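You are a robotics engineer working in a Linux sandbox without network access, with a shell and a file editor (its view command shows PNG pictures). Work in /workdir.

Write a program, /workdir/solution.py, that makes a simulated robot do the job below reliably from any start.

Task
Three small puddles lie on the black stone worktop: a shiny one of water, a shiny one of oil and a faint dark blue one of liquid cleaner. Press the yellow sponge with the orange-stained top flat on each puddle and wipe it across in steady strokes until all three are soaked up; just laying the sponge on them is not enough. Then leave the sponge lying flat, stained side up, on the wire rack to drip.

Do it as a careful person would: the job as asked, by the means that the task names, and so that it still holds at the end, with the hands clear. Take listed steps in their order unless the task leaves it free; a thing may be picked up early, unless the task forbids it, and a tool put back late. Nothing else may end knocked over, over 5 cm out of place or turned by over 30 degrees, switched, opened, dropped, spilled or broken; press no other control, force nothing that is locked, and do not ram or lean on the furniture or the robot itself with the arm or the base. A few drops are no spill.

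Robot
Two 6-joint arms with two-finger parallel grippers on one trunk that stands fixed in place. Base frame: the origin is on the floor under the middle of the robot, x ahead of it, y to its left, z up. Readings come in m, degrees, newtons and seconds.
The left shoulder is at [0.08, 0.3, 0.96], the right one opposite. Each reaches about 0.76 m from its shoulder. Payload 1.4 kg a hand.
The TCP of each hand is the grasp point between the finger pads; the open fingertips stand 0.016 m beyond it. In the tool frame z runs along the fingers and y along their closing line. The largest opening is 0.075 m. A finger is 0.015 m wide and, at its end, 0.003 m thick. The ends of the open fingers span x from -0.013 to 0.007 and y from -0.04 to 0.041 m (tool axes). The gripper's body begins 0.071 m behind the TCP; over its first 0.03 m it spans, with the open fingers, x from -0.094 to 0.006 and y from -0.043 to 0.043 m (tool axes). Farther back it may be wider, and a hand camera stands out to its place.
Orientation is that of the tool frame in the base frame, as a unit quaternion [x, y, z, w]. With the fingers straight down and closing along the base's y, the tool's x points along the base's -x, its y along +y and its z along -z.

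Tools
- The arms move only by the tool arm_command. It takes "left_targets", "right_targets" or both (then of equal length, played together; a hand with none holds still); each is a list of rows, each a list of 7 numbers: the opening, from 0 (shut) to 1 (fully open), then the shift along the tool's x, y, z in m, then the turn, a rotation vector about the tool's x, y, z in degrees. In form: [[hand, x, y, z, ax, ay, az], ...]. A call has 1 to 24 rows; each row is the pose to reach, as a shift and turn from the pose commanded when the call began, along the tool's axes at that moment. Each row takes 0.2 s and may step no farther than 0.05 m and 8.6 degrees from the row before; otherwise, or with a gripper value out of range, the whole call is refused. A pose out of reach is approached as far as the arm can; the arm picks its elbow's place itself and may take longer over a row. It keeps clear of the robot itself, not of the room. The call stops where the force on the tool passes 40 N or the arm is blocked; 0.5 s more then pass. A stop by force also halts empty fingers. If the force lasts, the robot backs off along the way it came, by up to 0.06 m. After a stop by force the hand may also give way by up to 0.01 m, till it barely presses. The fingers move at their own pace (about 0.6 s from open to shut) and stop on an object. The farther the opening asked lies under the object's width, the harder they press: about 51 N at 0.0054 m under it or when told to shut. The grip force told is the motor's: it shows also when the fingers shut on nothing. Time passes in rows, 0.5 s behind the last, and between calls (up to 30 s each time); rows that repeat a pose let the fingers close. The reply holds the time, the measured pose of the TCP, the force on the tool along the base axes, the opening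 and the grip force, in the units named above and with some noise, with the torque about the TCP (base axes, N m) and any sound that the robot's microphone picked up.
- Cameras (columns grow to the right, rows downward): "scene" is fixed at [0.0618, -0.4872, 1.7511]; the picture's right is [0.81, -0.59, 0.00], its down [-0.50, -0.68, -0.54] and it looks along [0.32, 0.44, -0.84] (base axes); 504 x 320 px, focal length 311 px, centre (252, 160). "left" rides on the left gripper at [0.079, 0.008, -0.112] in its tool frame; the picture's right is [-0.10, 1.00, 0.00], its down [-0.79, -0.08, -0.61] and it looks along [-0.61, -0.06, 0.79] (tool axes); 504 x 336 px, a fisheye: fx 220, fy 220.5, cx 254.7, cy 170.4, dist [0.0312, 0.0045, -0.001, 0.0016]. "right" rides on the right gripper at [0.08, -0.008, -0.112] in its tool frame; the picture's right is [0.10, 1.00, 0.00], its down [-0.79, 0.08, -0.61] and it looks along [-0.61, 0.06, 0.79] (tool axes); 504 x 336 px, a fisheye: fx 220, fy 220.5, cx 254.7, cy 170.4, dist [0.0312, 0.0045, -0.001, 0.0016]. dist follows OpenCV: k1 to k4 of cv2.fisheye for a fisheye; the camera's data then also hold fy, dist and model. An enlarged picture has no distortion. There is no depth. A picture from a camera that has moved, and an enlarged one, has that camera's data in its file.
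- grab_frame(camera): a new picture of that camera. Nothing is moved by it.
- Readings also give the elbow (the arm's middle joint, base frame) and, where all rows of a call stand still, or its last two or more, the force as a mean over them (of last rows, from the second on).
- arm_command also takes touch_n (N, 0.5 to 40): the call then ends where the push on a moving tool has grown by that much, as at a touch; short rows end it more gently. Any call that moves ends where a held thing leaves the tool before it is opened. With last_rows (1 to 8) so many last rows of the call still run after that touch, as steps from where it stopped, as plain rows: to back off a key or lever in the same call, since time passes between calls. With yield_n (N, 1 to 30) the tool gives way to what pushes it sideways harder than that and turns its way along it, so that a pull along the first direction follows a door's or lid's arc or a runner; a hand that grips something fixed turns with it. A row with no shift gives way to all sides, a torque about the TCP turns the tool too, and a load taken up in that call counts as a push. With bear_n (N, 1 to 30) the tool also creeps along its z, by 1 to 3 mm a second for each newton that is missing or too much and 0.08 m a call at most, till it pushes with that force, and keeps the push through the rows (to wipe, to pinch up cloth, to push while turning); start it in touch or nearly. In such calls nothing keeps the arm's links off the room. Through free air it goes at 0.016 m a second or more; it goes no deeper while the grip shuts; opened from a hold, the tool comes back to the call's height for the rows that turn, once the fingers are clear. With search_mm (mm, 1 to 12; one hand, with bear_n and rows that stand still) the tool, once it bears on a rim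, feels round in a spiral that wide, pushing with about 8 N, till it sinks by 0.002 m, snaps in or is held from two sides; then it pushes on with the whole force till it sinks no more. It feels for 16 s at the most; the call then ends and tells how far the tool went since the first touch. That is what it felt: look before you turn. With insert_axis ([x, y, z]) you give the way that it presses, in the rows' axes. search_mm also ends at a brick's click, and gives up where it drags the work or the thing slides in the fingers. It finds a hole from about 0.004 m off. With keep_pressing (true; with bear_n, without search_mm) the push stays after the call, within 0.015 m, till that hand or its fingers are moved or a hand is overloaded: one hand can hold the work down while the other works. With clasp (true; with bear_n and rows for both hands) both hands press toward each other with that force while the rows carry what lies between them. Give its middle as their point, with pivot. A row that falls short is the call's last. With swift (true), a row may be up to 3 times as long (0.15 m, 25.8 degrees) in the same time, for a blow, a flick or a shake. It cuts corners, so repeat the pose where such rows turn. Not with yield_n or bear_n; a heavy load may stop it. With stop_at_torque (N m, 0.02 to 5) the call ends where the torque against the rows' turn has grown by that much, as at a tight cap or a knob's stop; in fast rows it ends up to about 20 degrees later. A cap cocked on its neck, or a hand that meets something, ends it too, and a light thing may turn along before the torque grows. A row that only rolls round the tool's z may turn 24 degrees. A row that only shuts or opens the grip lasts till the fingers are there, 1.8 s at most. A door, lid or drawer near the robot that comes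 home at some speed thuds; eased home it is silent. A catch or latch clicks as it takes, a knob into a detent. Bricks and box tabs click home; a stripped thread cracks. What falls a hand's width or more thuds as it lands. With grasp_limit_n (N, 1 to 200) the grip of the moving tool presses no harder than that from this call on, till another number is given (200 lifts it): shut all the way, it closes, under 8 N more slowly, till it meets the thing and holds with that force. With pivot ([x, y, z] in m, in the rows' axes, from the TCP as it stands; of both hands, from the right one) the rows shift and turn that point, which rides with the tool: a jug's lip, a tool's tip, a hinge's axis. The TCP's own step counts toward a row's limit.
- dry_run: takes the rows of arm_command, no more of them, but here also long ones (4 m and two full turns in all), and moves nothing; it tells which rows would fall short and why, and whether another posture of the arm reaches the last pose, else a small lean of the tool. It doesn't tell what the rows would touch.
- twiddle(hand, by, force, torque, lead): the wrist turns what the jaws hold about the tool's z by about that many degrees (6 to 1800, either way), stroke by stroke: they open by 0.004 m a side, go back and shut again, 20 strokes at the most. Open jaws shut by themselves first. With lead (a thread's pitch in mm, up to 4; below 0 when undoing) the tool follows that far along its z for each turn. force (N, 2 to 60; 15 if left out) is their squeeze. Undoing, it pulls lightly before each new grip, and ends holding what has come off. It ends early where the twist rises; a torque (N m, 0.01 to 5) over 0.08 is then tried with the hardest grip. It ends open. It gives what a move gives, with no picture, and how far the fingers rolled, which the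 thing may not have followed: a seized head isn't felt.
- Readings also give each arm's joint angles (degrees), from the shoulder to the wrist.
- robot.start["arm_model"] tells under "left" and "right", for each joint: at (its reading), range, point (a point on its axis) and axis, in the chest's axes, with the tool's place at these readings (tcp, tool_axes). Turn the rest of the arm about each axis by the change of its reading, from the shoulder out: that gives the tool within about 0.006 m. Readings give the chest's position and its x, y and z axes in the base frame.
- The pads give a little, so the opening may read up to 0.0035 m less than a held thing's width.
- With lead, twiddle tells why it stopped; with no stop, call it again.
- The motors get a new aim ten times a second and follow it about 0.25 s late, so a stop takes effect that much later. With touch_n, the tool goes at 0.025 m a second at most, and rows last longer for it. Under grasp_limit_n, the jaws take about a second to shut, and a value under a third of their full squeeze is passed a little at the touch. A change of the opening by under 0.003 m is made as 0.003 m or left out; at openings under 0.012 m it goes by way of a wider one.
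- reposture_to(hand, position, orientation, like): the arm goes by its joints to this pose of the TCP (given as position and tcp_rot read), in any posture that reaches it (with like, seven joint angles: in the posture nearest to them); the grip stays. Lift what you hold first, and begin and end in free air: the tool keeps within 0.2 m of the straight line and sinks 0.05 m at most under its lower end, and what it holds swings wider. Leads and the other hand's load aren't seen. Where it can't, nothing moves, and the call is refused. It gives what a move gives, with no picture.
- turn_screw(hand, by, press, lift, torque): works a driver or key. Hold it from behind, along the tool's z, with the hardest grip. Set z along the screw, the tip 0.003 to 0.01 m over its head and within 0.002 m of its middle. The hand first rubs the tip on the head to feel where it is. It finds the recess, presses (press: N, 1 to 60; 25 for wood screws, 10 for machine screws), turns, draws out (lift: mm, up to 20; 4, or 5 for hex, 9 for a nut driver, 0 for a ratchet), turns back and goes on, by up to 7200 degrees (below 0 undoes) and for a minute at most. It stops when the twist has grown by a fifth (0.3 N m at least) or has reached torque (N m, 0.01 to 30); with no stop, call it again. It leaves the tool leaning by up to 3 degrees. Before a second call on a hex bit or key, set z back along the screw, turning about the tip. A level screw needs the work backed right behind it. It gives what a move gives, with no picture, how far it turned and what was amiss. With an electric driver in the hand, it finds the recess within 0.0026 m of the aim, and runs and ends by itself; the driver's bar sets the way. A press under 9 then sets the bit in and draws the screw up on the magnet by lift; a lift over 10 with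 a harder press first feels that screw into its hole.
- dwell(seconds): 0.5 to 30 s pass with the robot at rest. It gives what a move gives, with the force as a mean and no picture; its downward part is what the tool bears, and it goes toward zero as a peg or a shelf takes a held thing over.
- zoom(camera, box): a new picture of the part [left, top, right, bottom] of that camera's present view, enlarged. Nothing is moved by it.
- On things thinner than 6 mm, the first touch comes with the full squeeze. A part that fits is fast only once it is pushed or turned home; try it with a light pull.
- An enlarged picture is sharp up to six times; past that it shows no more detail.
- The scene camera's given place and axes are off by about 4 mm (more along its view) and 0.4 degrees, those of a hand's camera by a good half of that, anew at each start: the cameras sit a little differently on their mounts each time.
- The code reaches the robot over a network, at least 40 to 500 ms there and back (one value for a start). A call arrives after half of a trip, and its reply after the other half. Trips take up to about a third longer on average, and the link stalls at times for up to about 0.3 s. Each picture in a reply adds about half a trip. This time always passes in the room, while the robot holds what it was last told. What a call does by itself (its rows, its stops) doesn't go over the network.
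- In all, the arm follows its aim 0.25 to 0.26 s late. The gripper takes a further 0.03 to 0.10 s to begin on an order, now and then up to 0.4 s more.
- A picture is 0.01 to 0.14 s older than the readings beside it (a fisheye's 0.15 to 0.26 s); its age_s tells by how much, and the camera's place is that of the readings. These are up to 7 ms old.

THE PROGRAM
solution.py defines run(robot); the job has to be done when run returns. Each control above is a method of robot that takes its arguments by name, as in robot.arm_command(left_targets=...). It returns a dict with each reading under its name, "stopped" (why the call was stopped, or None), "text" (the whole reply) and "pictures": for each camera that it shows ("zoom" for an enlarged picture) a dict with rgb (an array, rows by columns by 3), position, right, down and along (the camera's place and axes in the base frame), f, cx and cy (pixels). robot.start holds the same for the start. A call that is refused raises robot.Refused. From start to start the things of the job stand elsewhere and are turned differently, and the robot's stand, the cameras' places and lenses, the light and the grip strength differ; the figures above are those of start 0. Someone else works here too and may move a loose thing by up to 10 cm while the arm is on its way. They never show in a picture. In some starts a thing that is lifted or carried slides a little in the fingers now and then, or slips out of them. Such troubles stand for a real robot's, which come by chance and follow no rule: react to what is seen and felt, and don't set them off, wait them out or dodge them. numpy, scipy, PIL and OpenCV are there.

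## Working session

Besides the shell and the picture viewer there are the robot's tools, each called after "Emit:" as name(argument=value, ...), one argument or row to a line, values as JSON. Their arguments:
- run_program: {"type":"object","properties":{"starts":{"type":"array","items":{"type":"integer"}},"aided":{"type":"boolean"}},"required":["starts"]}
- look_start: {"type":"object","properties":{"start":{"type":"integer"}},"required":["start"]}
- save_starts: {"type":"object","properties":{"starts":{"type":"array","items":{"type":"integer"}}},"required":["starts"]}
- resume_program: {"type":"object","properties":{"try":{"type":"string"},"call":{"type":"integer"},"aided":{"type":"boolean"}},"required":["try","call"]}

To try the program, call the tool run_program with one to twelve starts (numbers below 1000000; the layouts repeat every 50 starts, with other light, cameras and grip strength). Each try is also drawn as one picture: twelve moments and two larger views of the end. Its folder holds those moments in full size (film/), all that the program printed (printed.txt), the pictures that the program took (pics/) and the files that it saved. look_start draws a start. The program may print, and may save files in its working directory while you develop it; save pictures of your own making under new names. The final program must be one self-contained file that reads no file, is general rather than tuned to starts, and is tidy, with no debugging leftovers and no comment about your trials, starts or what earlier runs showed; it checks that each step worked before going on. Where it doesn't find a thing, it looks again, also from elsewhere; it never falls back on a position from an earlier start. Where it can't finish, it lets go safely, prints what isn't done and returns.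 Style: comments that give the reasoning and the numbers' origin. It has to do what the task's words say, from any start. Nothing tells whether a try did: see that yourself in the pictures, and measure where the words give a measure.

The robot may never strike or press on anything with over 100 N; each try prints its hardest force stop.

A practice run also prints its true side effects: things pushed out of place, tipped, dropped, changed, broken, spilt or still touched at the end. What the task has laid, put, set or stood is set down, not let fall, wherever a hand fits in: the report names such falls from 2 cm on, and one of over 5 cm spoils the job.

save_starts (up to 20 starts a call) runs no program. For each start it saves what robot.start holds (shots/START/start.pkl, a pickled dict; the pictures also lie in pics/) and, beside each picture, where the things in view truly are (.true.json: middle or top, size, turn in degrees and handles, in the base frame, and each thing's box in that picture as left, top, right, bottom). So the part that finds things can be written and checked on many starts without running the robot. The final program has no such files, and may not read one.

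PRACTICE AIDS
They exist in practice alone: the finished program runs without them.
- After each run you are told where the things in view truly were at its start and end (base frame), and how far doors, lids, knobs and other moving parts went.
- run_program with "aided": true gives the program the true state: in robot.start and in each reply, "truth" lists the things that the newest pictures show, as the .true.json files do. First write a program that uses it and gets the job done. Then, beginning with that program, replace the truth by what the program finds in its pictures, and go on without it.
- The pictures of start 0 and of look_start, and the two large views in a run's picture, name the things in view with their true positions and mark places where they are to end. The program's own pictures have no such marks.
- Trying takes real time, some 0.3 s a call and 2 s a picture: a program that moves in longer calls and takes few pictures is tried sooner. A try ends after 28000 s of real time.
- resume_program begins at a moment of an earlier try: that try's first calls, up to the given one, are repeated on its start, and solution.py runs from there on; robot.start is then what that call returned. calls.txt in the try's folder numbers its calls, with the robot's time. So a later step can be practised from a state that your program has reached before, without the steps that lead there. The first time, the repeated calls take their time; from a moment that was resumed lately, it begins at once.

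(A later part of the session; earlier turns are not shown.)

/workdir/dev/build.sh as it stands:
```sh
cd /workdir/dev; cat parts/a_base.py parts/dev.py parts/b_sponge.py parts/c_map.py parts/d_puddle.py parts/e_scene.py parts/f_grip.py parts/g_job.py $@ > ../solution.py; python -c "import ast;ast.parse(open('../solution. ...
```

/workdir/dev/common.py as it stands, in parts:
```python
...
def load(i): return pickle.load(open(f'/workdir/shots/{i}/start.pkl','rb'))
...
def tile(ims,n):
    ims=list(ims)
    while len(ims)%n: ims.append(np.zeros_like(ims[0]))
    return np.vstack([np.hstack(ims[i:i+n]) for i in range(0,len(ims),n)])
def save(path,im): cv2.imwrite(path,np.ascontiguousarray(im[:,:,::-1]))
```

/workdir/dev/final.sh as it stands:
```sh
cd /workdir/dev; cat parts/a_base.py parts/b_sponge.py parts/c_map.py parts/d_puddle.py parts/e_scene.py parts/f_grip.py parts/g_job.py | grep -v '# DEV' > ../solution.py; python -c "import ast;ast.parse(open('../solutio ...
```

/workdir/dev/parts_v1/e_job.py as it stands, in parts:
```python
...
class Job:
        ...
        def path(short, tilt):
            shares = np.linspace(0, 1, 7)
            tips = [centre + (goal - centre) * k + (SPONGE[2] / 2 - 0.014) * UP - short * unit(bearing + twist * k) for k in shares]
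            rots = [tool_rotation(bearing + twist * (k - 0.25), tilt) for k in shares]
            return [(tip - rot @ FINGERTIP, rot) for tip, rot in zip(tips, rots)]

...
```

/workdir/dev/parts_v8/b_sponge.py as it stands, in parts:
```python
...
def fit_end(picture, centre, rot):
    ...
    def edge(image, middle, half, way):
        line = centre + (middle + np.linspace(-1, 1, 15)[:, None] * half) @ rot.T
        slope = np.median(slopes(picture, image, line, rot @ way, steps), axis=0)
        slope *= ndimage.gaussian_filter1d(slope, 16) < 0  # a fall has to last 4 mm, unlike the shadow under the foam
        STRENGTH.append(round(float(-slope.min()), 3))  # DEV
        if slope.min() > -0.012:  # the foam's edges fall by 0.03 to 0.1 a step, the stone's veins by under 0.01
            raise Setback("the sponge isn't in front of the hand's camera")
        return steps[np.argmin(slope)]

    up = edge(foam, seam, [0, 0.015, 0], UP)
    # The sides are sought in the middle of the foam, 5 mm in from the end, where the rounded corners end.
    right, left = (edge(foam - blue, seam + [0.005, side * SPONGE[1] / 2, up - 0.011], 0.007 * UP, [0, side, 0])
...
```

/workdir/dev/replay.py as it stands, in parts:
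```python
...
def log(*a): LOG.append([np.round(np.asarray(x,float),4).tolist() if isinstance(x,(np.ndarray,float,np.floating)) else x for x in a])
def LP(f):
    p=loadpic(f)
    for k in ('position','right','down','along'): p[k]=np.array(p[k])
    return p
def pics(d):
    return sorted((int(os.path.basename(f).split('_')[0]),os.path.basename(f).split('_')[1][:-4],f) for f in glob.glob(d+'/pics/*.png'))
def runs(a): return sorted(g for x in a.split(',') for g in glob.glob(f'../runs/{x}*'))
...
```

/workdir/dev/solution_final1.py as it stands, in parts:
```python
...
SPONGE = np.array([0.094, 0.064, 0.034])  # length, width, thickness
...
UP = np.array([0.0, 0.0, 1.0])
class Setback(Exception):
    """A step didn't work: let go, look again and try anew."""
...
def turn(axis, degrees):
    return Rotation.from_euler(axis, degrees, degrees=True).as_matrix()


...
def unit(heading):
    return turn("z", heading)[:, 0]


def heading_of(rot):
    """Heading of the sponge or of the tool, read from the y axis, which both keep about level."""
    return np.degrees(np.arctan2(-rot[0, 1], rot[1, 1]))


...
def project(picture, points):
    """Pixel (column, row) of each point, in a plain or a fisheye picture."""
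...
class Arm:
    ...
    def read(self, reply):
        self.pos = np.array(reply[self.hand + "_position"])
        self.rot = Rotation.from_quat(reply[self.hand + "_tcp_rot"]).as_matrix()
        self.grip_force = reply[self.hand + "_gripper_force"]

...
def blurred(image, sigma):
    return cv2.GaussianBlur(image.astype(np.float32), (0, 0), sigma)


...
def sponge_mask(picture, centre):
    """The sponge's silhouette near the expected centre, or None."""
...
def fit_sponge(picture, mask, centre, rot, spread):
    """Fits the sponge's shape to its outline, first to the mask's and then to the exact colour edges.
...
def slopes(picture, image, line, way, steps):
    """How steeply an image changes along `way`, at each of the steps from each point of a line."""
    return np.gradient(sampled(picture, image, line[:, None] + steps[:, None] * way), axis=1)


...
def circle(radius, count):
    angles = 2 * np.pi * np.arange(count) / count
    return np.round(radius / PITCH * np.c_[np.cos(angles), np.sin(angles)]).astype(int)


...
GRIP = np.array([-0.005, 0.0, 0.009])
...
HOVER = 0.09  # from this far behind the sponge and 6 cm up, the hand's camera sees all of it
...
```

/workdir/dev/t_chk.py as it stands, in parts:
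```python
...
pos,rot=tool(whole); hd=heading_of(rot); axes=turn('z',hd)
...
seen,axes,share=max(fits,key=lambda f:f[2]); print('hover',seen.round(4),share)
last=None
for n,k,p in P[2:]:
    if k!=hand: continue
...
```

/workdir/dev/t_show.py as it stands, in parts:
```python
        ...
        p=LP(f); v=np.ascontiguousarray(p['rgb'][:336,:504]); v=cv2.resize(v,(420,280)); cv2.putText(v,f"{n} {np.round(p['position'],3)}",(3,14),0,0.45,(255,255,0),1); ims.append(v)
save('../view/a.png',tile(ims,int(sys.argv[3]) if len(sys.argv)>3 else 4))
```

```bash
cd /workdir/dev; cat > t_chk2.py <<'E'
import sys
src=open('t_chk.py').read()
pre,post=src.split("last=None\n")
exec(pre)
import matplotlib
ims=[]
def dbg(picture, centre, rot):
    red, green, blue = np.moveaxis(np.log(blurred(picture["rgb"], 0.8) + 8), -1, 0)
    foam = np.minimum(red, green)
    steps = np.arange(-0.016, 0.0161, 0.00025)
    seam = np.array([-SPONGE[0] / 2, 0, 0.008])
    K=5; v=cv2.resize(gam(picture['rgb'][60:190,170:330],0.6),None,fx=K,fy=K,interpolation=cv2.INTER_CUBIC)
    def edge(image, middle, half, way):
        line = centre + (middle + np.linspace(-1, 1, 15)[:, None] * half) @ rot.T
        slope = np.median(slopes(picture, image, line, rot @ way, steps), axis=0)
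        raw=slope.copy()
        slope *= ndimage.gaussian_filter1d(slope, 16) < 0
        k=np.argmin(slope)
        for st,col in ((steps[0],(0,0,255)),(steps[-1],(0,0,255)),(steps[k],(255,0,0))):
            for q in project(picture,line+st*(rot@way)): cv2.circle(v,tuple(((q-[170,60])*K).astype(int)),1,col,-1)
        print('  ',steps[k].round(4),slope.min().round(3),'raw',steps[np.argmin(raw)].round(4),raw.min().round(3)); print('      ',(raw[::3]*1000).round().astype(int).tolist())
        return steps[k]
    up = edge(foam, seam, [0, 0.015, 0], UP)
    for side in (-1,1): edge(foam - blue, seam + [0.005, side * SPONGE[1] / 2, up - 0.011], 0.007 * UP, [0, side, 0])
    ims.append(v)
_fe=fit_end
def fit_end(p,c,a):
    if n>=int(sys.argv[4]) and len(ims)<4: dbg(p,c,a)
    return _fe(p,c,a)
exec("last=None\n"+post)
save('../view/a.png',tile(ims,2))
E
sed -i '/import matplotlib/d' t_chk2.py; python t_chk2.py 061_start608 498 534 520 | tail -32
```

```text
518 [ 0.5111 -0.1334  0.9143] [-0.0002 -0.0007 -0.0026] [0.188, 0.054, 0.106] 
   -0.0007 -0.149 raw -0.0007 -0.149
       [3, 2, 0, -1, 2, 1, 4, 7, 7, 9, 5, 3, 4, 1, 9, 7, 3, -6, -7, -18, -94, -81, 6, 14, 5, -1, 6, 12, 13, 21, 97, 61, 8, -2, -14, -11, -5, 17, -5, 42, 38, -50, 1]
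   0.0003 -0.046 raw 0.0003 -0.046
       [-4, -1, 2, 1, -2, -3, 0, -2, 0, 1, 0, -3, -2, 1, -4, -1, -1, -3, -9, -22, -31, -44, -31, -3, 0, -1, 0, -1, 0, 0, 1, 1, -2, -1, 2, 0, -2, 1, 0, 2, 2, 2, 1]
   -0.0017 -0.092 raw -0.0017 -0.092
       [0, 1, 2, -3, 1, 2, 3, 4, -3, 7, 4, -1, 6, 1, 4, 1, 3, -8, -72, -92, -40, -6, -2, 2, 0, 0, 0, 0, 1, 0, -1, -1, 2, -1, 0, 0, 0, 0, 0, 0, -1, -1, 0]
520 [ 0.5123 -0.1355  0.9131] [ 0.0006 -0.001   0.0034] [0.149, 0.046, 0.092] 
   0.0145 -0.128 raw 0.0145 -0.128
       [2, 5, 8, 2, 5, 5, 4, 6, 5, 5, 8, 7, 2, -2, -5, -15, -82, -66, -14, 6, -2, -6, 6, 15, 16, 22, 72, 45, 11, 2, 1, -7, -10, -4, -5, -3, -8, 9, 11, 13, -16, -119, 8]
   -0.004 -0.008 raw -0.004 -0.008
       [1, -6, -1, -3, -1, 1, 0, 6, 1, 1, 1, -2, 2, -2, -3, -5, -8, -5, -2, -2, -2, -1, 2, 2, 1, 1, 1, 1, 2, 1, 2, 1, 2, 1, 1, 0, 0, 0, 0, 0, 3, 4, 4]
   -0.004 -0.022 raw -0.004 -0.022
       [2, 3, -1, 0, 5, 5, 2, -1, 2, 5, 8, 9, 8, -4, -8, -12, -22, -4, -2, -3, 0, 2, 1, 1, 1, 1, 1, 1, 1, -1, -1, 0, -1, -2, -1, 0, -1, -2, 0, 0, 1, 0, 0]
523 SETBACK the sponge isn't in front of the hand's camera [0.092, 0.128, 0.008]
   -0.0035 -0.105 raw -0.0035 -0.105
       [-1, 2, 3, 6, 7, 8, 3, 6, 6, 4, 4, 8, 4, -2, -10, -14, -62, -56, -31, -1, -6, 0, 2, 10, 12, 25, 40, 37, 13, 9, 1, -3, -11, -9, 0, -13, 3, 2, 3, -43, -53, 26, 13]
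   -0.0005 -0.043 raw -0.0005 -0.043
       [0, -1, 0, 1, -2, -1, -3, -2, -1, 2, -1, -3, 0, -1, -2, -3, 0, -9, -22, -26, -34, -39, -7, -1, 1, 2, 1, -1, -3, 0, 3, 0, -1, -2, -1, -2, -1, 1, 0, -1, -1, 0, 1]
   -0.0002 -0.075 raw -0.0002 -0.075
       [-3, -1, 0, 5, 1, -1, 1, 0, -1, 5, 3, 2, -4, -3, 5, 8, 1, -8, 2, -23, -66, -75, -24, -8, 0, -1, 0, 0, 0, 1, 0, 1, 0, 1, -1, 1, -1, -1, 0, 0, 1, 1, -2]
526 [ 0.5333 -0.0875  0.9503] [-0.0006 -0.0011  0.0071] [0.105, 0.043, 0.075] [ 0.0011  0.     -0.0037]
   -0.0005 -0.105 raw -0.0005 -0.105
       [-1, 0, -3, -2, 2, 6, 7, 2, 1, 6, 6, 4, 4, 2, 6, 5, 0, -3, -10, -14, -48, -85, -55, 5, 1, -5, 2, 8, 12, 15, 36, 60, 16, 2, 0, -3, -10, -7, 0, -4, 2, 10, 24]
   0.0 -0.042 raw 0.0 -0.042
       [-2, -2, -3, -2, 0, -2, -4, -2, -1, 2, 0, -3, -1, -1, -2, -1, -3, -5, -15, -22, -35, -34, -26, -3, 1, 2, 3, -2, -3, 1, 0, -1, -1, 3, 1, 0, -1, 1, 0, 0, 1, -2, 0]
   0.0 -0.071 raw 0.0 -0.071
       [1, -2, 2, -3, 6, -2, -1, 0, 0, -1, 5, -1, 5, 4, 2, 0, 3, -5, -12, -19, -43, -66, -54, -17, -2, -2, 2, -3, -1, 4, 2, -2, -1, 1, 0, 0, -1, -3, 0, 1, 1, 1, -1]
528 [ 0.5571 -0.0452  0.9453] [-0.0006 -0.0011  0.0076] [0.105, 0.042, 0.071] [ 0.0011  0.     -0.0042]
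530 [ 0.5817 -0.0022  0.9441] [-0.0006 -0.0011  0.0074] [0.113, 0.044, 0.074] [ 0.0011  0.     -0.004 ]
532 [0.6048 0.0405 0.9441] [-0.0006 -0.0011  0.0074] [0.114, 0.044, 0.071] [ 0.0011  0.     -0.004 ]
534 [0.6299 0.0829 0.9555] [-0.0009 -0.0009  0.0075] [0.107, 0.041, 0.07] [ 0.0015 -0.0001 -0.004 ]
```

View /workdir/view/a.png

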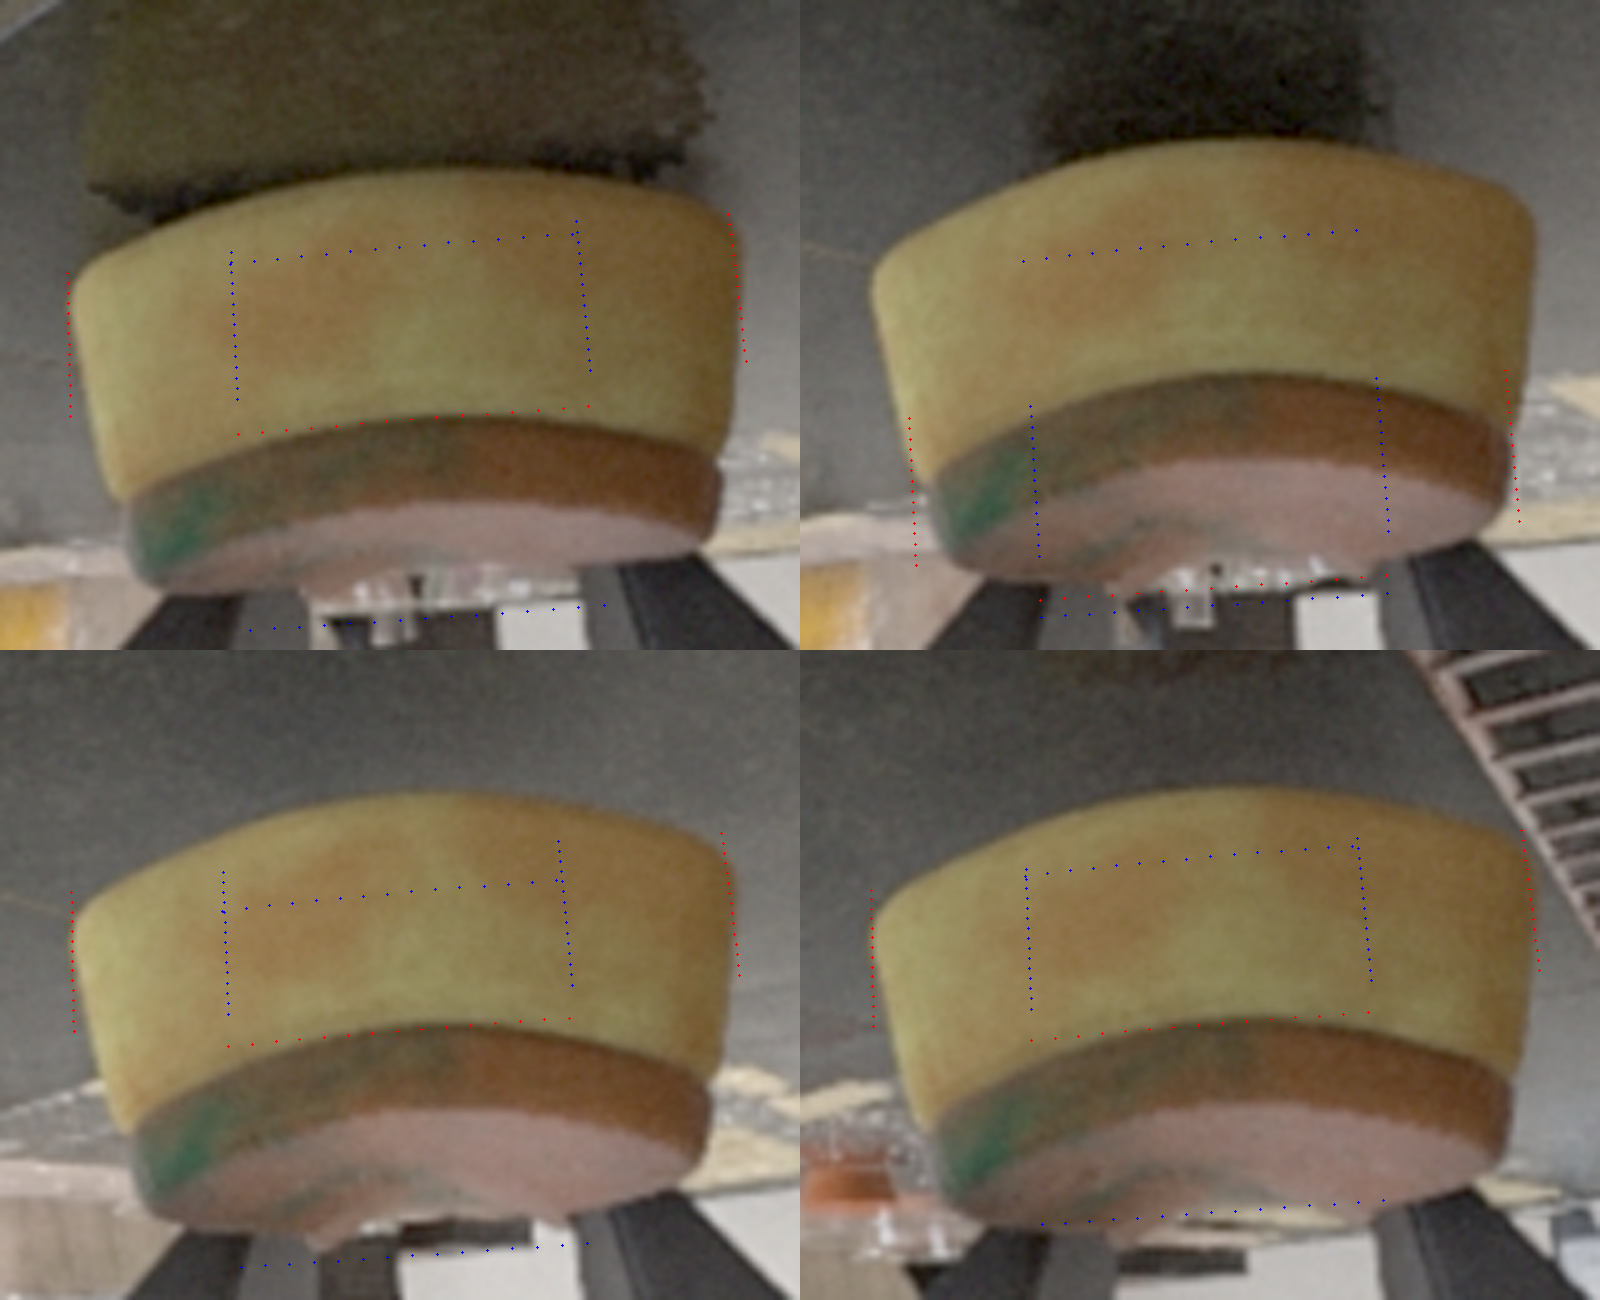

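```bash
cd /workdir/dev; cat t_end.py | head -50; grep -c "^entered" ../runs/*/log.txt | grep -v ":0" | cut -d/ -f3 | cut -d_ -f1 | sort | uniq -c | tr '\n' ';'; nproc; grep -h "SETBACK" ../runs/0[3-6]*/log.txt | cut -c1-60 | sort | uniq -c | sort -rn | head -20; cat parts/dev.py
```

```text
from t_fit import *
def rv(a,h): return turn('z',h)@Rotation.from_rotvec(a,degrees=True).as_matrix()
cases=[('016_start27',f'{n:03d}_zoom',[0.5823,-0.0247,0.9213],rv([0.5,0.6,1.5],-1.2)) for n in (52,55,58,61,65,68)]+[('014_start27','045_right',[0.5823,-0.0247,0.9213],rv([0.5,0.6,1.5],-1.2)),('014_start27','056_right',[0.5823,-0.0247,0.9213],rv([0.5,0.6,1.5],-1.2))]+[('014_start40',n,[0.5428,-0.0416,0.9186],rv([-3.2,2,0.5],-10.6)) for n in ('334_left','337_left','338_zoom','347_left')]+[('014_start40',n,[0.6228,-0.0462,0.918],rv([-1.3,0.7,2.9],28.9)) for n in ('048_right','051_right','063_right')]
for d,n,c,r in cases:
    p=LP(f'../runs/{d}/pics/{n}.png'); c=np.array(c)
    c2=fit_end(p,c,r); c3=fit_end(p,c2,r); print(d,n,np.round(1000*r.T@(c2-c),1),np.round(1000*r.T@(c3-c),1))
      1 012;      3 014;      2 019;      6 020;     10 021;      1 023;      1 024;      3 025;      3 026;      1 027;      8 028;      3 029;      1 031;     12 032;      6 034;      1 035;      8 036;      8 037;      4 038;      4 044;     12 049;     12 059;     12 060;2
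     19 SETBACK the sponge isn't where it was seen 
      4 SETBACK the sponge isn't where it was seen ([0.568, -0.035, 
      3 SETBACK the sponge isn't in front of the hand's camera 
      2 SETBACK the sponge isn't where it was seen ([0.651, -0.032, 
      2 SETBACK the sponge isn't where it was seen ([0.594, 0.06, 0.
      2 SETBACK the sponge isn't where it was seen ([0.581, -0.049, 
      1 SETBACK the sponge slipped out 
      1 SETBACK the sponge isn't where it was seen ([0.587, -0.041, 
      1 SETBACK the sponge isn't where it was seen ([0.58, 0.01, 0.9
      1 SETBACK the sponge isn't where it was seen ([0.577, 0.0, 0.9
      1 SETBACK the sponge isn't where it was seen ([0.552, 0.005, 0
      1 SETBACK the sponge isn't where it was seen ([0.527, -0.254, 
def show(s,tag=''):
    z=s.rot[:,2]; y=s.rot[:,1]; r=s.reply
    dv=Rotation.from_matrix(s.rot@s.aim_rot.T).as_rotvec(degrees=True)
    log(f"  {s.hand[0]} t={r['clock']:.1f} p={np.round(s.pos,3).tolist()} off={np.round(1000*(s.pos-s.aim_pos)).astype(int).tolist()} rot={np.round(dv).astype(int).tolist()} tilt={np.degrees(np.arccos(-z[2])):.0f} hd={np.degrees(np.arctan2(-y[0],y[1])):.0f} F={s.force.tolist()} w={s.width} gf={s.grip_force}"+(f" STOP {r['stopped']}" if r['stopped'] else ''))
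def tr(r,name='sponge'):
    for t in r.get('truth',[]):
        if t['name']==name and 'centre' in t: return t
def true_pose(t):
    c=np.array(t['corners'])[:,:2]; e=c[0]-c[1]; f=c[1]-c[2]
    if np.linalg.norm(f)>np.linalg.norm(e): e=f
    h=np.degrees(np.arctan2(e[1],e[0])); h=(h+60)%180-60
    return np.array(t['centre']),h
def zoom_at(robot,c,half,hz=0.0):
    sc=robot.start['pictures']['scene']
    uv=project(sc,[np.array(c)+[a*half,b*half,d*hz] for a in(-1,1) for b in(-1,1) for d in (-1,1)])
    box=[int(max(0,uv[:,0].min())),int(max(0,uv[:,1].min())),int(min(504,uv[:,0].max())),int(min(320,uv[:,1].max()))]
    if box[2]-box[0]<10 or box[3]-box[1]<10: return {}
    return robot.zoom(camera='scene',box=box)
def peek(robot,a,half=0.07,c=None):
    r=zoom_at(robot,a.pos if c is None else c,half,0.02); t=tr(r)
    if t: log('     truth',t['centre'],round(true_pose(t)[1],1),t['top_z'],[c[2] for c in t['corners']],'rel',np.round(np.array(t['centre'])-a.pos,4))
    return r

def log(*a):
    with open('log.txt','a') as f: print(*[np.round(np.asarray(x,float),4).tolist() if isinstance(x,(np.ndarray,float,np.floating)) else x for x in a],file=f)
def truth_now(robot,name='sponge'):
    if 'truth' not in robot.start: return ''
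    T=robot.grab_frame(camera='scene')
    if name!='sponge': return [(t['top'],t['yaw']) for t in T['truth'] if t['name']==name and 'top' in t]
    return truth_of(T)
def truth_of(T):
    t=tr(T)
    return (t['centre'],round(float(true_pose(t)[1]),1),t['top_z']) if t else None
STRENGTH=[]
```

```bash
cd /workdir/dev; cat > mk_end.py <<'E'
from replay import *
def tool(p,s):
    M=np.array([[-0.10*s,1.0,0.0],[-0.79,-0.08*s,-0.61],[-0.61,-0.06*s,0.79]]).T
    u,_,vt=np.linalg.svd(np.c_[p['right'],p['down'],p['along']]@M.T); R=u@vt
    return p['position']-R@[0.079,0.008*s,-0.112],R
out=[]
for d in runs(sys.argv[1]):
    if not os.path.exists(d+'/log.txt'): continue
    P=[p for p in pics(d) if p[0]>0]; code=''.join({'zoom':'z','scene':'s'}.get(p[1],'h') for p in P)
    takes=[m for m in re.finditer(r'hz(?=s*h(?!z))((?:s(?!z)|h(?!z))+)',code)]
    blocks=[]; n=0
    for l in open(d+'/log.txt'):
        if l.startswith('hand fit'):
            if n: blocks.append(n)
            n=0
        n+=l.startswith('  end')
    if n: blocks.append(n)
    if len(blocks)!=len(takes): print(d,'mismatch',len(blocks),len(takes)); continue
    for m,nb in zip(takes,blocks):
        hand=P[m.start()][1]; s=1 if hand=='left' else -1
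        whole,zoom=LP(P[m.start()][2]),LP(P[m.start()+1][2])
        pos,rot=tool(whole,s); hd=heading_of(rot); axes=turn('z',hd); centre=pos+HOVER*unit(hd)-0.06*UP-axes@GRIP
        fits=[fit_sponge(p,k,centre,axes,[0.02,0.02,0.015,4,4,8]) for p in (whole,zoom) if (k:=sponge_mask(p,centre)) is not None]
        if not fits: continue
        seen,axes,share=max(fits,key=lambda f:f[2])
        if share<0.7: continue
        for i,(n,k,f) in enumerate([q for q in P[m.start(1):m.end(1)] if q[1]==hand]):
            p=LP(f); pos,rot=tool(p,s)
            c,a=(pos+rot@last,rot@ax) if i>nb else (seen,axes)
            try: now=fit_end(p,c,a)
            except Setback: now=None
            out.append(dict(f=f,c=c,a=a,now=now,held=i>=nb))
            if now is not None and np.linalg.norm(now-c)<0.012 or (now is not None and i==0): seen=now
            else: seen=c
            last=rot.T@(seen-pos)
            if i<=nb: ax=rot.T@axes
pickle.dump(out,open(sys.argv[2],'wb')); print(len(out),sum(o['now'] is None for o in out))
E
(python mk_end.py 032,034,036,037,038,044 end1.pkl > /tmp/e1.txt 2>&1 &); time python mk_end.py 049,059,060,028,029 end2.pkl; cat /tmp/e1.txt
```

```text
../runs/049_start417 mismatch 4 5
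../runs/049_start428 mismatch 2 3
2820 60
../runs/032_start317 mismatch 4 6
2111 0
real	1m7.870s
user	0m48.500s
sys	0m2.808s
```

```bash
cd /workdir/dev; cat /tmp/e1.txt; cat > t_end2.py <<'E'
from replay import *
import collections
D=pickle.load(open('end1.pkl','rb'))+pickle.load(open('end2.pkl','rb'))
print(collections.Counter(o['f'].split('/')[2] for o in D if o['now'] is None))
big=[o for o in D if o['now'] is not None and np.linalg.norm(o['now']-o['c'])>0.012]
print(len(big),collections.Counter(o['f'].split('/')[2] for o in big))
E
python t_end2.py
```

```text
../runs/032_start317 mismatch 4 6
2111 0
Counter({'049_start419': 9, '049_start438': 9, '049_start445': 8, '049_start448': 8, '049_start401': 7, '049_start406': 5, '049_start400': 4, '049_start407': 4, '049_start403': 3, '049_start412': 3})
5 Counter({'028_start46': 2, '049_start412': 2, '049_start438': 1})
```

```bash
cd /workdir/dev; cat > t_end3.py <<'E'
from replay import *
import collections
D=[o for o in pickle.load(open('end1.pkl','rb'))+pickle.load(open('end2.pkl','rb')) if o['now'] is not None and np.linalg.norm(o['now']-o['c'])<0.012]
def make(rule):
    def fe(picture, centre, rot, ims):
        foam, yellow = ims
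        steps = np.arange(-0.016, 0.0161, 0.00025)
        seam = np.array([-SPONGE[0] / 2, 0, 0.008])
        def edge(image, middle, half, way):
            line = centre + (middle + np.linspace(-1, 1, 15)[:, None] * half) @ rot.T
            slope = np.median(slopes(picture, image, line, rot @ way, steps), axis=0)
            slope *= ndimage.gaussian_filter1d(slope, 16) < 0
            if slope.min() > -0.012: raise Setback("x")
            return steps[rule(slope, way is UP)]
        up = edge(foam, seam, [0, 0.015, 0], UP)
        right, left = (edge(yellow, seam + [0.005, side * SPONGE[1] / 2, up - 0.011], 0.007 * UP, [0, side, 0]) for side in (-1, 1))
        seen = centre + rot @ (seam + [0, (left - right) / 2, up])
        scale = SPONGE[1] / (SPONGE[1] + left + right)
        return picture["position"] + (seen - picture["position"]) * scale - rot @ seam
    return fe
def first(k,only_up=False):
    def rule(slope,up):
        if only_up and not up: return np.argmin(slope)
        i=np.argmax(slope<k*slope.min()); return i+np.argmin(slope[i:i+8])
    return rule
V={'old':make(lambda s,u:np.argmin(s)),'f.5':make(first(0.5)),'f.4':make(first(0.4)),'f.3':make(first(0.3)),'u.5':make(first(0.5,True)),'u.4':make(first(0.4,True)),'u.3':make(first(0.3,True))}
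PERT=[(0,0),(0,0.006),(0,0.012),(0,-0.006),(0,-0.012),(0.01,0),(-0.01,0)]
bad=collections.defaultdict(list); N=collections.Counter()
for o in D[::int(sys.argv[1])]:
    p=LP(o['f']); r,g,b=np.moveaxis(np.log(blurred(p["rgb"], 0.8) + 8), -1, 0); foam=np.minimum(r,g); ims=(foam,foam-b)
    N[o['held']]+=1
    for dy,dz in PERT:
        for k,fe in V.items():
            try: e=o['a'].T@(fe(p,o['now']+o['a']@[0,dy,dz],o['a'],ims)-o['now'])
            except Setback: e=np.ones(3)
            if np.abs(e[1:]).max()>0.003 or abs(e[0])>0.006: bad[k,o['held'],dy,dz].append((o['f'],e.round(4)))
print(N,PERT)
for held in (False,True):
    for k in V: print(held,k,[len(bad[k,held,dy,dz]) for dy,dz in PERT])
pickle.dump(dict(bad),open('endbad.pkl','wb'))
E
time python t_end3.py 2
```

```text
Counter({True: 1282, False: 1151}) [(0, 0), (0, 0.006), (0, 0.012), (0, -0.006), (0, -0.012), (0.01, 0), (-0.01, 0)]
False old [0, 0, 2, 0, 6, 0, 0]
False f.5 [3, 3, 3, 3, 11, 3, 2]
False f.4 [8, 8, 8, 8, 17, 8, 9]
False f.3 [30, 30, 30, 30, 39, 30, 28]
False u.5 [0, 0, 0, 0, 8, 0, 0]
False u.4 [0, 0, 0, 0, 9, 0, 0]
False u.3 [0, 0, 0, 0, 9, 0, 0]
True old [0, 3, 23, 0, 19, 0, 0]
True f.5 [0, 0, 0, 0, 23, 0, 0]
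True f.4 [0, 0, 0, 0, 26, 0, 0]
True f.3 [0, 0, 0, 0, 30, 2, 1]
True u.5 [0, 0, 0, 0, 23, 0, 0]
True u.4 [0, 0, 0, 0, 26, 0, 0]
True u.3 [0, 0, 0, 0, 30, 2, 1]
real	1m50.266s
user	1m47.771s
sys	0m1.531s
```

```bash
cd /workdir/dev; python - <<'E'
p='parts/b_sponge.py'
s=open(p).read()
old1='''    def edge(image, middle, half, way):
        line'''
new1='''    def edge(image, middle, half, way, enough=1.0):
        """How far along `way` the image first falls, by at least `enough` of its steepest fall."""
        line'''
old2='''        return steps[np.argmin(slope)]

    up = edge(foam, seam, [0, 0.015, 0], UP)
'''
new2='''        first = np.argmax(slope <= enough * slope.min())
        return steps[first + np.argmin(slope[first:first + 8])]  # its steepest point lies within 2 mm

    up = edge(foam, seam, [0, 0.015, 0], UP, 0.4)  # the room behind the sponge can have edges twice as steep
'''
assert old1 in s and old2 in s
open(p,'w').write(s.replace(old1,new1).replace(old2,new2))
E
python t_chk.py 061_start608 454 476 474 | tail -2;  python t_chk.py 061_start608 498 534 520 | tail -7; ls ../runs/061_start606/pics | grep png | head -75 | tr '\n' ' '; echo;  ls ../runs/061_start607/pics | grep png | head -90 | tail -60| tr '\n' ' '; echo; ls ../runs/061_start611/pics | grep png | head -90 | tail -60| tr '\n' ' '
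```

```text
474 [ 0.5092 -0.1308  0.9125] [-0.001  -0.0017  0.0039] [0.151, 0.044, 0.076] 
476 [ 0.5075 -0.1309  0.9218] [-0.0006 -0.0009  0.0093] [0.164, 0.046, 0.081] [-0.0004 -0.0009 -0.0054]
520 [ 0.5123 -0.1355  0.9131] [ 0.0006 -0.001   0.0034] [0.149, 0.046, 0.092] 
523 [ 0.5116 -0.1347  0.9266] [-0.0006 -0.0011  0.0074] [0.128, 0.04, 0.074] [ 0.0011  0.     -0.004 ]
526 [ 0.5333 -0.0875  0.9503] [-0.0006 -0.0011  0.0072] [0.102, 0.043, 0.071] [ 0.0011  0.     -0.0037]
528 [ 0.5568 -0.0449  0.9455] [-0.0002 -0.0012  0.0076] [0.105, 0.042, 0.073] [ 0.0007  0.0002 -0.0041]
530 [ 0.582  -0.0025  0.944 ] [-0.0009 -0.0009  0.0075] [0.115, 0.044, 0.072] [ 0.0015 -0.0001 -0.004 ]
532 [0.6048 0.0404 0.9441] [-0.0006 -0.0011  0.0074] [0.111, 0.044, 0.071] [ 0.0011  0.     -0.004 ]
534 [0.6299 0.0829 0.9555] [-0.0009 -0.0009  0.0075] [0.107, 0.041, 0.068] [ 0.0015 -0.0001 -0.004 ]
000_left.png 000_right.png 000_scene.png 004_scene.png 005_zoom.png 006_zoom.png 007_zoom.png 008_zoom.png 009_zoom.png 010_zoom.png 011_zoom.png 012_zoom.png 013_zoom.png 017_right.png 018_zoom.png 019_zoom.png 022_scene.png 023_zoom.png 024_zoom.png 025_zoom.png 026_zoom.png 027_zoom.png 028_zoom.png 029_zoom.png 030_zoom.png 031_zoom.png 035_right.png 036_zoom.png 039_right.png 041_right.png 043_right.png 046_right.png 048_right.png 050_right.png 053_right.png 055_right.png 057_right.png 060_right.png 069_right.png 071_zoom.png 074_scene.png 075_zoom.png 076_zoom.png 077_zoom.png 078_zoom.png 079_zoom.png 080_zoom.png 081_zoom.png 082_zoom.png 083_zoom.png 087_right.png 088_zoom.png 091_right.png 093_right.png 095_right.png 098_right.png 100_right.png 102_right.png 105_right.png 107_right.png 109_right.png 111_right.png 119_scene.png 120_right.png 122_right.png 131_scene.png 132_right.png 141_scene.png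 142_right.png 151_scene.png 152_right.png 154_right.png 165_scene.png 166_right.png 175_scene.png 
043_right.png 046_right.png 048_right.png 050_right.png 053_right.png 055_right.png 058_right.png 060_right.png 062_right.png 065_right.png 074_right.png 079_scene.png 080_right.png 089_right.png 094_scene.png 095_right.png 097_right.png 107_right.png 112_scene.png 113_right.png 115_right.png 124_right.png 128_scene.png 129_right.png 131_right.png 139_right.png 144_scene.png 145_right.png 153_right.png 157_scene.png 158_right.png 166_right.png 170_scene.png 171_right.png 173_right.png 181_right.png 185_scene.png 186_right.png 194_right.png 198_scene.png 199_right.png 207_right.png 211_scene.png 212_right.png 220_right.png 224_scene.png 225_right.png 232_right.png 237_scene.png 238_right.png 240_right.png 248_right.png 252_scene.png 253_right.png 255_right.png 263_right.png 268_scene.png 269_right.png 271_right.png 278_right.png 
046_right.png 048_right.png 051_right.png 053_right.png 055_right.png 059_right.png 069_scene.png 070_right.png 072_right.png 075_right.png 079_right.png 089_scene.png 091_right.png 093_right.png 098_right.png 110_scene.png 111_right.png 122_scene.png 123_right.png 125_right.png 138_scene.png 139_right.png 149_scene.png 150_right.png 159_scene.png 160_right.png 162_right.png 172_scene.png 173_right.png 183_scene.png 184_right.png 194_scene.png 195_right.png 205_scene.png 206_right.png 208_right.png 212_right.png 214_right.png 218_right.png 227_scene.png 229_right.png 231_right.png 235_right.png 244_scene.png 245_right.png 247_right.png 256_scene.png 257_right.png 259_right.png 267_scene.png 268_right.png 270_right.png 278_scene.png 279_right.png 281_right.png 289_scene.png 290_right.png 292_right.png 300_right.png 302_right.png 
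```

```bash
cd /workdir/dev; ls ../runs/061_start611/pics | grep png | sed -n 24,34p | tr '\n' ' '; ls ../runs/061_start607/pics | grep png | sed -n 24,32p | tr '\n' ' '; echo; a=$(ls ../runs/061_start611/pics | grep right.png | sed -n 3p | cut -c1-3); python t_chk.py 061_start611 $((10#$a)) 240 59 | cut -c1-130; sed -n 55,100p ../runs/061_start611/calls.txt | tr '\n' ';'
```

```text
029_zoom.png 033_right.png 034_zoom.png 037_right.png 039_right.png 041_right.png 044_right.png 046_right.png 048_right.png 051_right.png 053_right.png 029_zoom.png 030_zoom.png 031_zoom.png 035_right.png 036_zoom.png 039_right.png 041_right.png 043_right.png 046_right.png 
hover [ 0.5842 -0.0147  0.9282] 0.9916666666666667
37 [ 0.5834 -0.0155  0.9268] [-0.0882  0.002   0.0117] [0.095, 0.028, 0.059] 
39 [ 0.5838 -0.0177  0.9266] [-0.0827  0.0071  0.0203] [0.09, 0.03, 0.058] 
41 [ 0.5856 -0.0185  0.9262] [-0.0695 -0.0005  0.012 ] [0.112, 0.033, 0.064] 
44 [ 0.5845 -0.0188  0.9255] [-0.0394  0.0041  0.0169] [0.105, 0.042, 0.073] 
46 [ 0.5849 -0.0192  0.9249] [-0.0223  0.0025  0.0164] [0.118, 0.048, 0.068] 
48 [ 0.5845 -0.0191  0.9247] [-0.0008  0.0026  0.0154] [0.148, 0.06, 0.061] 
51 [ 0.5845 -0.0193  0.9245] [-0.0008  0.0026  0.0095] [0.14, 0.061, 0.065] 
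53 [ 0.5845 -0.0191  0.9242] [-0.0013  0.0019 -0.0014] [0.178, 0.055, 0.077] 
55 [ 0.5854 -0.0184  0.9236] [-0.      0.0022  0.0016] [0.142, 0.045, 0.069] 
59 [ 0.5851 -0.0192  0.9383] [-0.0013  0.0015  0.0067] [0.12, 0.043, 0.064] 
70 [ 0.5857 -0.1672  0.9332] [-0.0006  0.0013  0.0067] [0.104, 0.047, 0.058] [-0.0007  0.0002 -0.    ]
72 [ 0.5787 -0.1277  0.9438] [-0.0017  0.0016  0.007 ] [0.111, 0.047, 0.059] [ 0.0004 -0.0001 -0.0004]
75 [ 0.5617 -0.0866  0.9341] [-0.0006  0.0013  0.0067] [0.096, 0.048, 0.058] [-0.0007  0.0002 -0.    ]
79 [ 0.5498 -0.0439  0.9579] [-0.0013  0.0015  0.0069] [0.115, 0.046, 0.055] [ 0.     -0.     -0.0003]
91 [ 0.4282 -0.0066  0.9581] [-0.0009  0.0016  0.0071] [0.106, 0.047, 0.063] [-0.0004 -0.0002 -0.0004]
93 [ 0.4639 -0.0088  0.9688] [-0.0013  0.0015  0.0069] [0.111, 0.044, 0.066] [ 0.     -0.     -0.0003]
98 [ 0.4982 -0.0162  0.9535] [-0.0017  0.0008  0.006 ] [0.113, 0.047, 0.068] [0.0004 0.0006 0.0006]
111 [ 0.4272 -0.0293  0.9343] [-0.0006  0.0013  0.0069] [0.122, 0.048, 0.06] [-0.0007  0.0002 -0.0003]
123 [ 0.4316 -0.0581  0.934 ] [-0.0017  0.0011  0.0073] [0.114, 0.048, 0.059] [ 0.0004  0.0004 -0.0006]
125 [ 0.4788 -0.0894  0.9404] [-0.0017  0.0016  0.0073] [0.111, 0.044, 0.06] [ 0.0004 -0.0001 -0.0006]
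139 [ 0.4216 -0.1252  0.9348] [-0.0013  0.0012  0.0072] [0.106, 0.047, 0.062] [ 0.      0.0002 -0.0005]
150 [ 0.4256 -0.1544  0.9333] [-0.0013  0.0015  0.0072] [0.104, 0.047, 0.06] [ 0.     -0.     -0.0005]
160 [ 0.4235 -0.1823  0.9286] [-0.001   0.0014  0.0071] [0.102, 0.047, 0.057] [-0.0003  0.0001 -0.0004]
162 [ 0.517  -0.1424  0.9353] [-0.0017  0.0016  0.0075] [0.115, 0.047, 0.058] [ 0.0004 -0.0001 -0.0009]
173 [ 0.5    -0.1058  0.9341] [-0.0017  0.0016  0.0073] [0.106, 0.048, 0.06] [ 0.0004 -0.0001 -0.0006]
184 [ 0.4989 -0.1417  0.9343] [-0.0017  0.0016  0.0073] [0.094, 0.048, 0.057] [ 0.0004 -0.0001 -0.0006]
195 [ 0.5007 -0.1781  0.9333] [-0.0017  0.0016  0.0073] [0.099, 0.051, 0.058] [ 0.0004 -0.0001 -0.0006]
206 [ 0.4976 -0.2138  0.9347] [-0.001   0.0014  0.0071] [0.1, 0.05, 0.056] [-0.0003  0.0001 -0.0004]
208 [ 0.5102 -0.1691  0.943 ] [-0.0017  0.0011  0.0073] [0.095, 0.049, 0.059] [ 0.0004  0.0004 -0.0006]
212 [ 0.5168 -0.1276  0.9298] [-0.0013  0.0015  0.0072] [0.09, 0.048, 0.056] [ 0.      0.     -0.0005]
214 [ 0.522  -0.0855  0.9308] [-0.001   0.0014  0.0071] [0.102, 0.047, 0.059] [-0.0003  0.0001 -0.0004]
218 [ 0.5297 -0.0416  0.9581] [-0.0017  0.0013  0.0073] [0.105, 0.044, 0.062] [ 0.0004  0.0002 -0.0006]
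229 [ 0.404  -0.001   0.9586] [-0.0021  0.0014  0.0074] [0.092, 0.048, 0.065] [ 0.0008  0.0001 -0.0007]
231 [ 0.4483 -0.0147  0.9678] [-0.0017  0.0013  0.0073] [0.105, 0.048, 0.065] [ 0.0004  0.0002 -0.0006]
235 [ 0.4929 -0.0236  0.9524] [-0.0021  0.0014  0.0074] [0.125, 0.045, 0.063] [ 0.0008  0.0001 -0.0007]
55 52.4 s arm_command;56 57.6 s arm_command;57 59.1 s arm_command;58 59.9 s arm_command;59 60.8 s arm_command;60 60.9 s grab_frame;61 61.1 s grab_frame;62 62.4 s arm_command;63 62.5 s grab_frame;64 63.4 s arm_command;65 64.6 s arm_command;66 64.7 s grab_frame;67 66.0 s arm_command;68 67.1 s arm_command;69 67.2 s grab_frame;70 68.5 s arm_command;71 69.7 s arm_command;72 70.5 s arm_command;73 72.0 s arm_command;74 77.2 s arm_command;75 78.7 s arm_command;76 79.5 s arm_command;77 79.6 s grab_frame;78 80.7 s arm_command;79 80.9 s grab_frame;80 82.0 s arm_command;81 82.1 s grab_frame;82 83.0 s arm_command;83 83.8 s arm_command;84 84.8 s arm_command;85 85.0 s grab_frame;86 85.9 s arm_command;87 86.9 s arm_command;88 88.1 s arm_command;89 89.0 s arm_command;90 90.4 s arm_command;91 95.6 s arm_command;92 97.1 s arm_command;93 97.9 s arm_command;94 98.8 s arm_command;95 98.9 s grab_frame;96 99.1 s grab_frame;97 101.0 s arm_command;98 102.0 s arm_command;99 102.8 s arm_command;100 104.4 s arm_command;
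```

```bash
cd /workdir/dev; sed -n 58,100p ../runs/061_start607/calls.txt | tr '\n' ';'; echo; python t_chk.py 061_start607 35 160 62 | cut -c1-130; grep -h -B3 -A4 flicker ../runs/060*/log.txt | head -40 | cut -c1-200
```

```text
58 67.8 s arm_command;59 68.8 s arm_command;60 70.4 s arm_command;61 75.8 s arm_command;62 77.8 s arm_command;63 78.1 s grab_frame;64 79.5 s arm_command;65 80.7 s arm_command;66 81.8 s arm_command;67 82.1 s grab_frame;68 82.5 s grab_frame;69 84.3 s arm_command;70 85.3 s arm_command;71 86.3 s arm_command;72 87.9 s arm_command;73 93.3 s arm_command;74 95.3 s arm_command;75 95.7 s grab_frame;76 97.2 s arm_command;77 98.4 s arm_command;78 99.4 s arm_command;79 99.7 s grab_frame;80 100.1 s grab_frame;81 101.8 s arm_command;82 102.1 s grab_frame;83 103.3 s arm_command;84 104.9 s arm_command;85 106.1 s arm_command;86 107.1 s arm_command;87 108.7 s arm_command;88 114.1 s arm_command;89 116.5 s arm_command;90 116.8 s grab_frame;91 118.3 s arm_command;92 119.6 s arm_command;93 120.6 s arm_command;94 120.9 s grab_frame;95 121.4 s grab_frame;96 123.1 s arm_command;97 123.4 s grab_frame;98 125.2 s arm_command;99 126.3 s arm_command;100 127.3 s arm_command;
hover [ 0.5969 -0.085   0.9278] 0.975
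39 [ 0.5929 -0.0826  0.9279] [-0.0849 -0.0007  0.0109] [0.082, 0.029, 0.054] 
41 [ 0.5942 -0.0841  0.9273] [-0.0814  0.002   0.0212] [0.075, 0.032, 0.054] 
43 [ 0.5954 -0.0869  0.9273] [-0.0707  0.0048  0.0157] [0.08, 0.035, 0.057] 
46 [ 0.5955 -0.0874  0.927 ] [-0.0689  0.0012  0.0156] [0.079, 0.036, 0.054] 
48 [ 0.5949 -0.0888  0.9263] [-0.0451  0.0009  0.0164] [0.095, 0.043, 0.056] 
50 [ 0.5941 -0.0901  0.9263] [-0.0217  0.0016  0.0158] [0.093, 0.052, 0.056] 
53 [ 0.5948 -0.0919  0.9255] [-0.0004  0.0019  0.0158] [0.11, 0.06, 0.058] 
55 [ 0.5941 -0.0907  0.9253] [-0.001  -0.0004  0.0039] [0.122, 0.066, 0.062] 
58 [ 0.5944 -0.0906  0.9246] [ 0.     -0.0001  0.0033] [0.132, 0.067, 0.065] 
60 [ 0.5944 -0.0901  0.9248] [-0.0006 -0.0003 -0.0013] [0.131, 0.066, 0.063] 
62 [ 0.5969 -0.0904  0.923 ] [-0.0003  0.0008  0.0032] [0.115, 0.048, 0.059] 
65 [ 0.5946 -0.0913  0.9322] [-0.0003  0.0005  0.0067] [0.104, 0.048, 0.056] [ 0.      0.0002 -0.0035]
74 [ 0.5825 -0.2253  0.9284] [-0.0014  0.0001  0.0073] [0.097, 0.045, 0.056] [ 0.0011  0.0007 -0.0041]
80 [ 0.5839 -0.2239  0.9336] [-0.001   0.0002  0.0071] [0.091, 0.054, 0.053] [ 0.0007  0.0006 -0.0039]
89 [ 0.4108 -0.1779  0.923 ] [-0.0007  0.0004  0.0069] [0.093, 0.058, 0.054] [ 0.0004  0.0004 -0.0037]
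95 [ 0.4145 -0.1771  0.934 ] [-0.001   0.0005  0.0074] [0.09, 0.054, 0.052] [ 0.0007  0.0003 -0.0041]
97 [ 0.4715 -0.1936  0.9281] [-0.001  -0.      0.0071] [0.091, 0.049, 0.05] [ 0.0007  0.0008 -0.0039]
107 [ 0.4134 -0.2116  0.9215] [-0.001   0.0005  0.0069] [0.096, 0.05, 0.055] [ 0.0007  0.0003 -0.0036]
113 [ 0.4144 -0.2105  0.9347] [-0.0007  0.0004  0.0067] [0.086, 0.051, 0.05] [ 0.0004  0.0004 -0.0034]
115 [ 0.4716 -0.2271  0.9305] [-0.001   0.0007  0.0071] [0.09, 0.047, 0.048] [ 0.0007  0.0001 -0.0039]
124 [ 0.4113 -0.2429  0.9221] [-0.0003  0.0003  0.0065] [0.103, 0.055, 0.053] [ 0.      0.0005 -0.0033]
129 [ 0.4144 -0.2437  0.9347] [-0.0014  0.0006  0.0071] [0.088, 0.049, 0.052] [ 0.0011  0.0002 -0.0038]
131 [ 0.4713 -0.1523  0.9324] [-0.0014  0.0008  0.0071] [0.093, 0.04, 0.046] [ 0.0011 -0.     -0.0038]
139 [ 0.4237 -0.0552  0.9231] [-0.001   0.0005  0.0069] [0.098, 0.048, 0.057] [ 0.0007  0.0003 -0.0036]
145 [ 0.4233 -0.0571  0.9353] [-0.0014  0.0003  0.0073] [0.084, 0.048, 0.054] [ 0.0011  0.0005 -0.0041]
153 [ 0.4251 -0.0848  0.9232] [-0.001   0.0002  0.0069] [0.101, 0.046, 0.056] [ 0.0007  0.0006 -0.0036]
158 [ 0.4235 -0.0845  0.9353] [-0.0007  0.0004  0.0067] [0.088, 0.049, 0.053] [ 0.0004  0.0004 -0.0034]
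  l t=466.4 p=[0.459, -0.166, 0.973] off=[0, 0, -13] rot=[1, 1, 0] tilt=44 hd=-27 F=[7.8, -9.8, 0.4] w=0.0328 gf=3.0
slid [0.0007, -0.0001, -0.0019] [0.08, 0.056, 0.063]
  l t=467.7 p=[0.48, -0.127, 0.973] off=[-2, 1, -13] rot=[1, 1, 0] tilt=42 hd=-25 F=[-1.1, 0.9, -2.3] w=0.0328 gf=2.9
flicker
  l t=469.3 p=[0.48, -0.127, 0.974] off=[-2, 1, -13] rot=[1, 1, 0] tilt=42 hd=-25 F=[3.0, -4.7, 1.1] w=0.0328 gf=2.7
SETBACK the sponge slipped out 
  l t=470.9 p=[0.48, -0.127, 0.974] off=[-2, 1, -13] rot=[1, 1, 0] tilt=42 hd=-25 F=[3.4, -5.0, -0.8] w=0.0328 gf=3.9
  l t=471.8 p=[0.48, -0.128, 0.96] off=[-2, 1, -6] rot=[1, 1, 0] tilt=43 hd=-25 F=[6.8, -8.0, 2.9] w=0.0328 gf=3.4
```

```bash
cd /workdir/dev; sh final.sh; cp ../solution.py solution_final2.py; diff solution_final1.py ../solution.py; md5sum ../solution.py
```

```text
1349 ../solution.py
411c411,412
<     def edge(image, middle, half, way):
---
>     def edge(image, middle, half, way, enough=1.0):
>         """How far along `way` the image first falls, by at least `enough` of its steepest fall."""
417c418,419
<         return steps[np.argmin(slope)]
---
>         first = np.argmax(slope <= enough * slope.min())
>         return steps[first + np.argmin(slope[first:first + 8])]  # its steepest point lies within 2 mm
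419c421
<     up = edge(foam, seam, [0, 0.015, 0], UP)
---
>     up = edge(foam, seam, [0, 0.015, 0], UP, 0.4)  # the room behind the sponge can have edges twice as steep
e1bd30a659af68f61c6abb028625767d  ../solution.py
```

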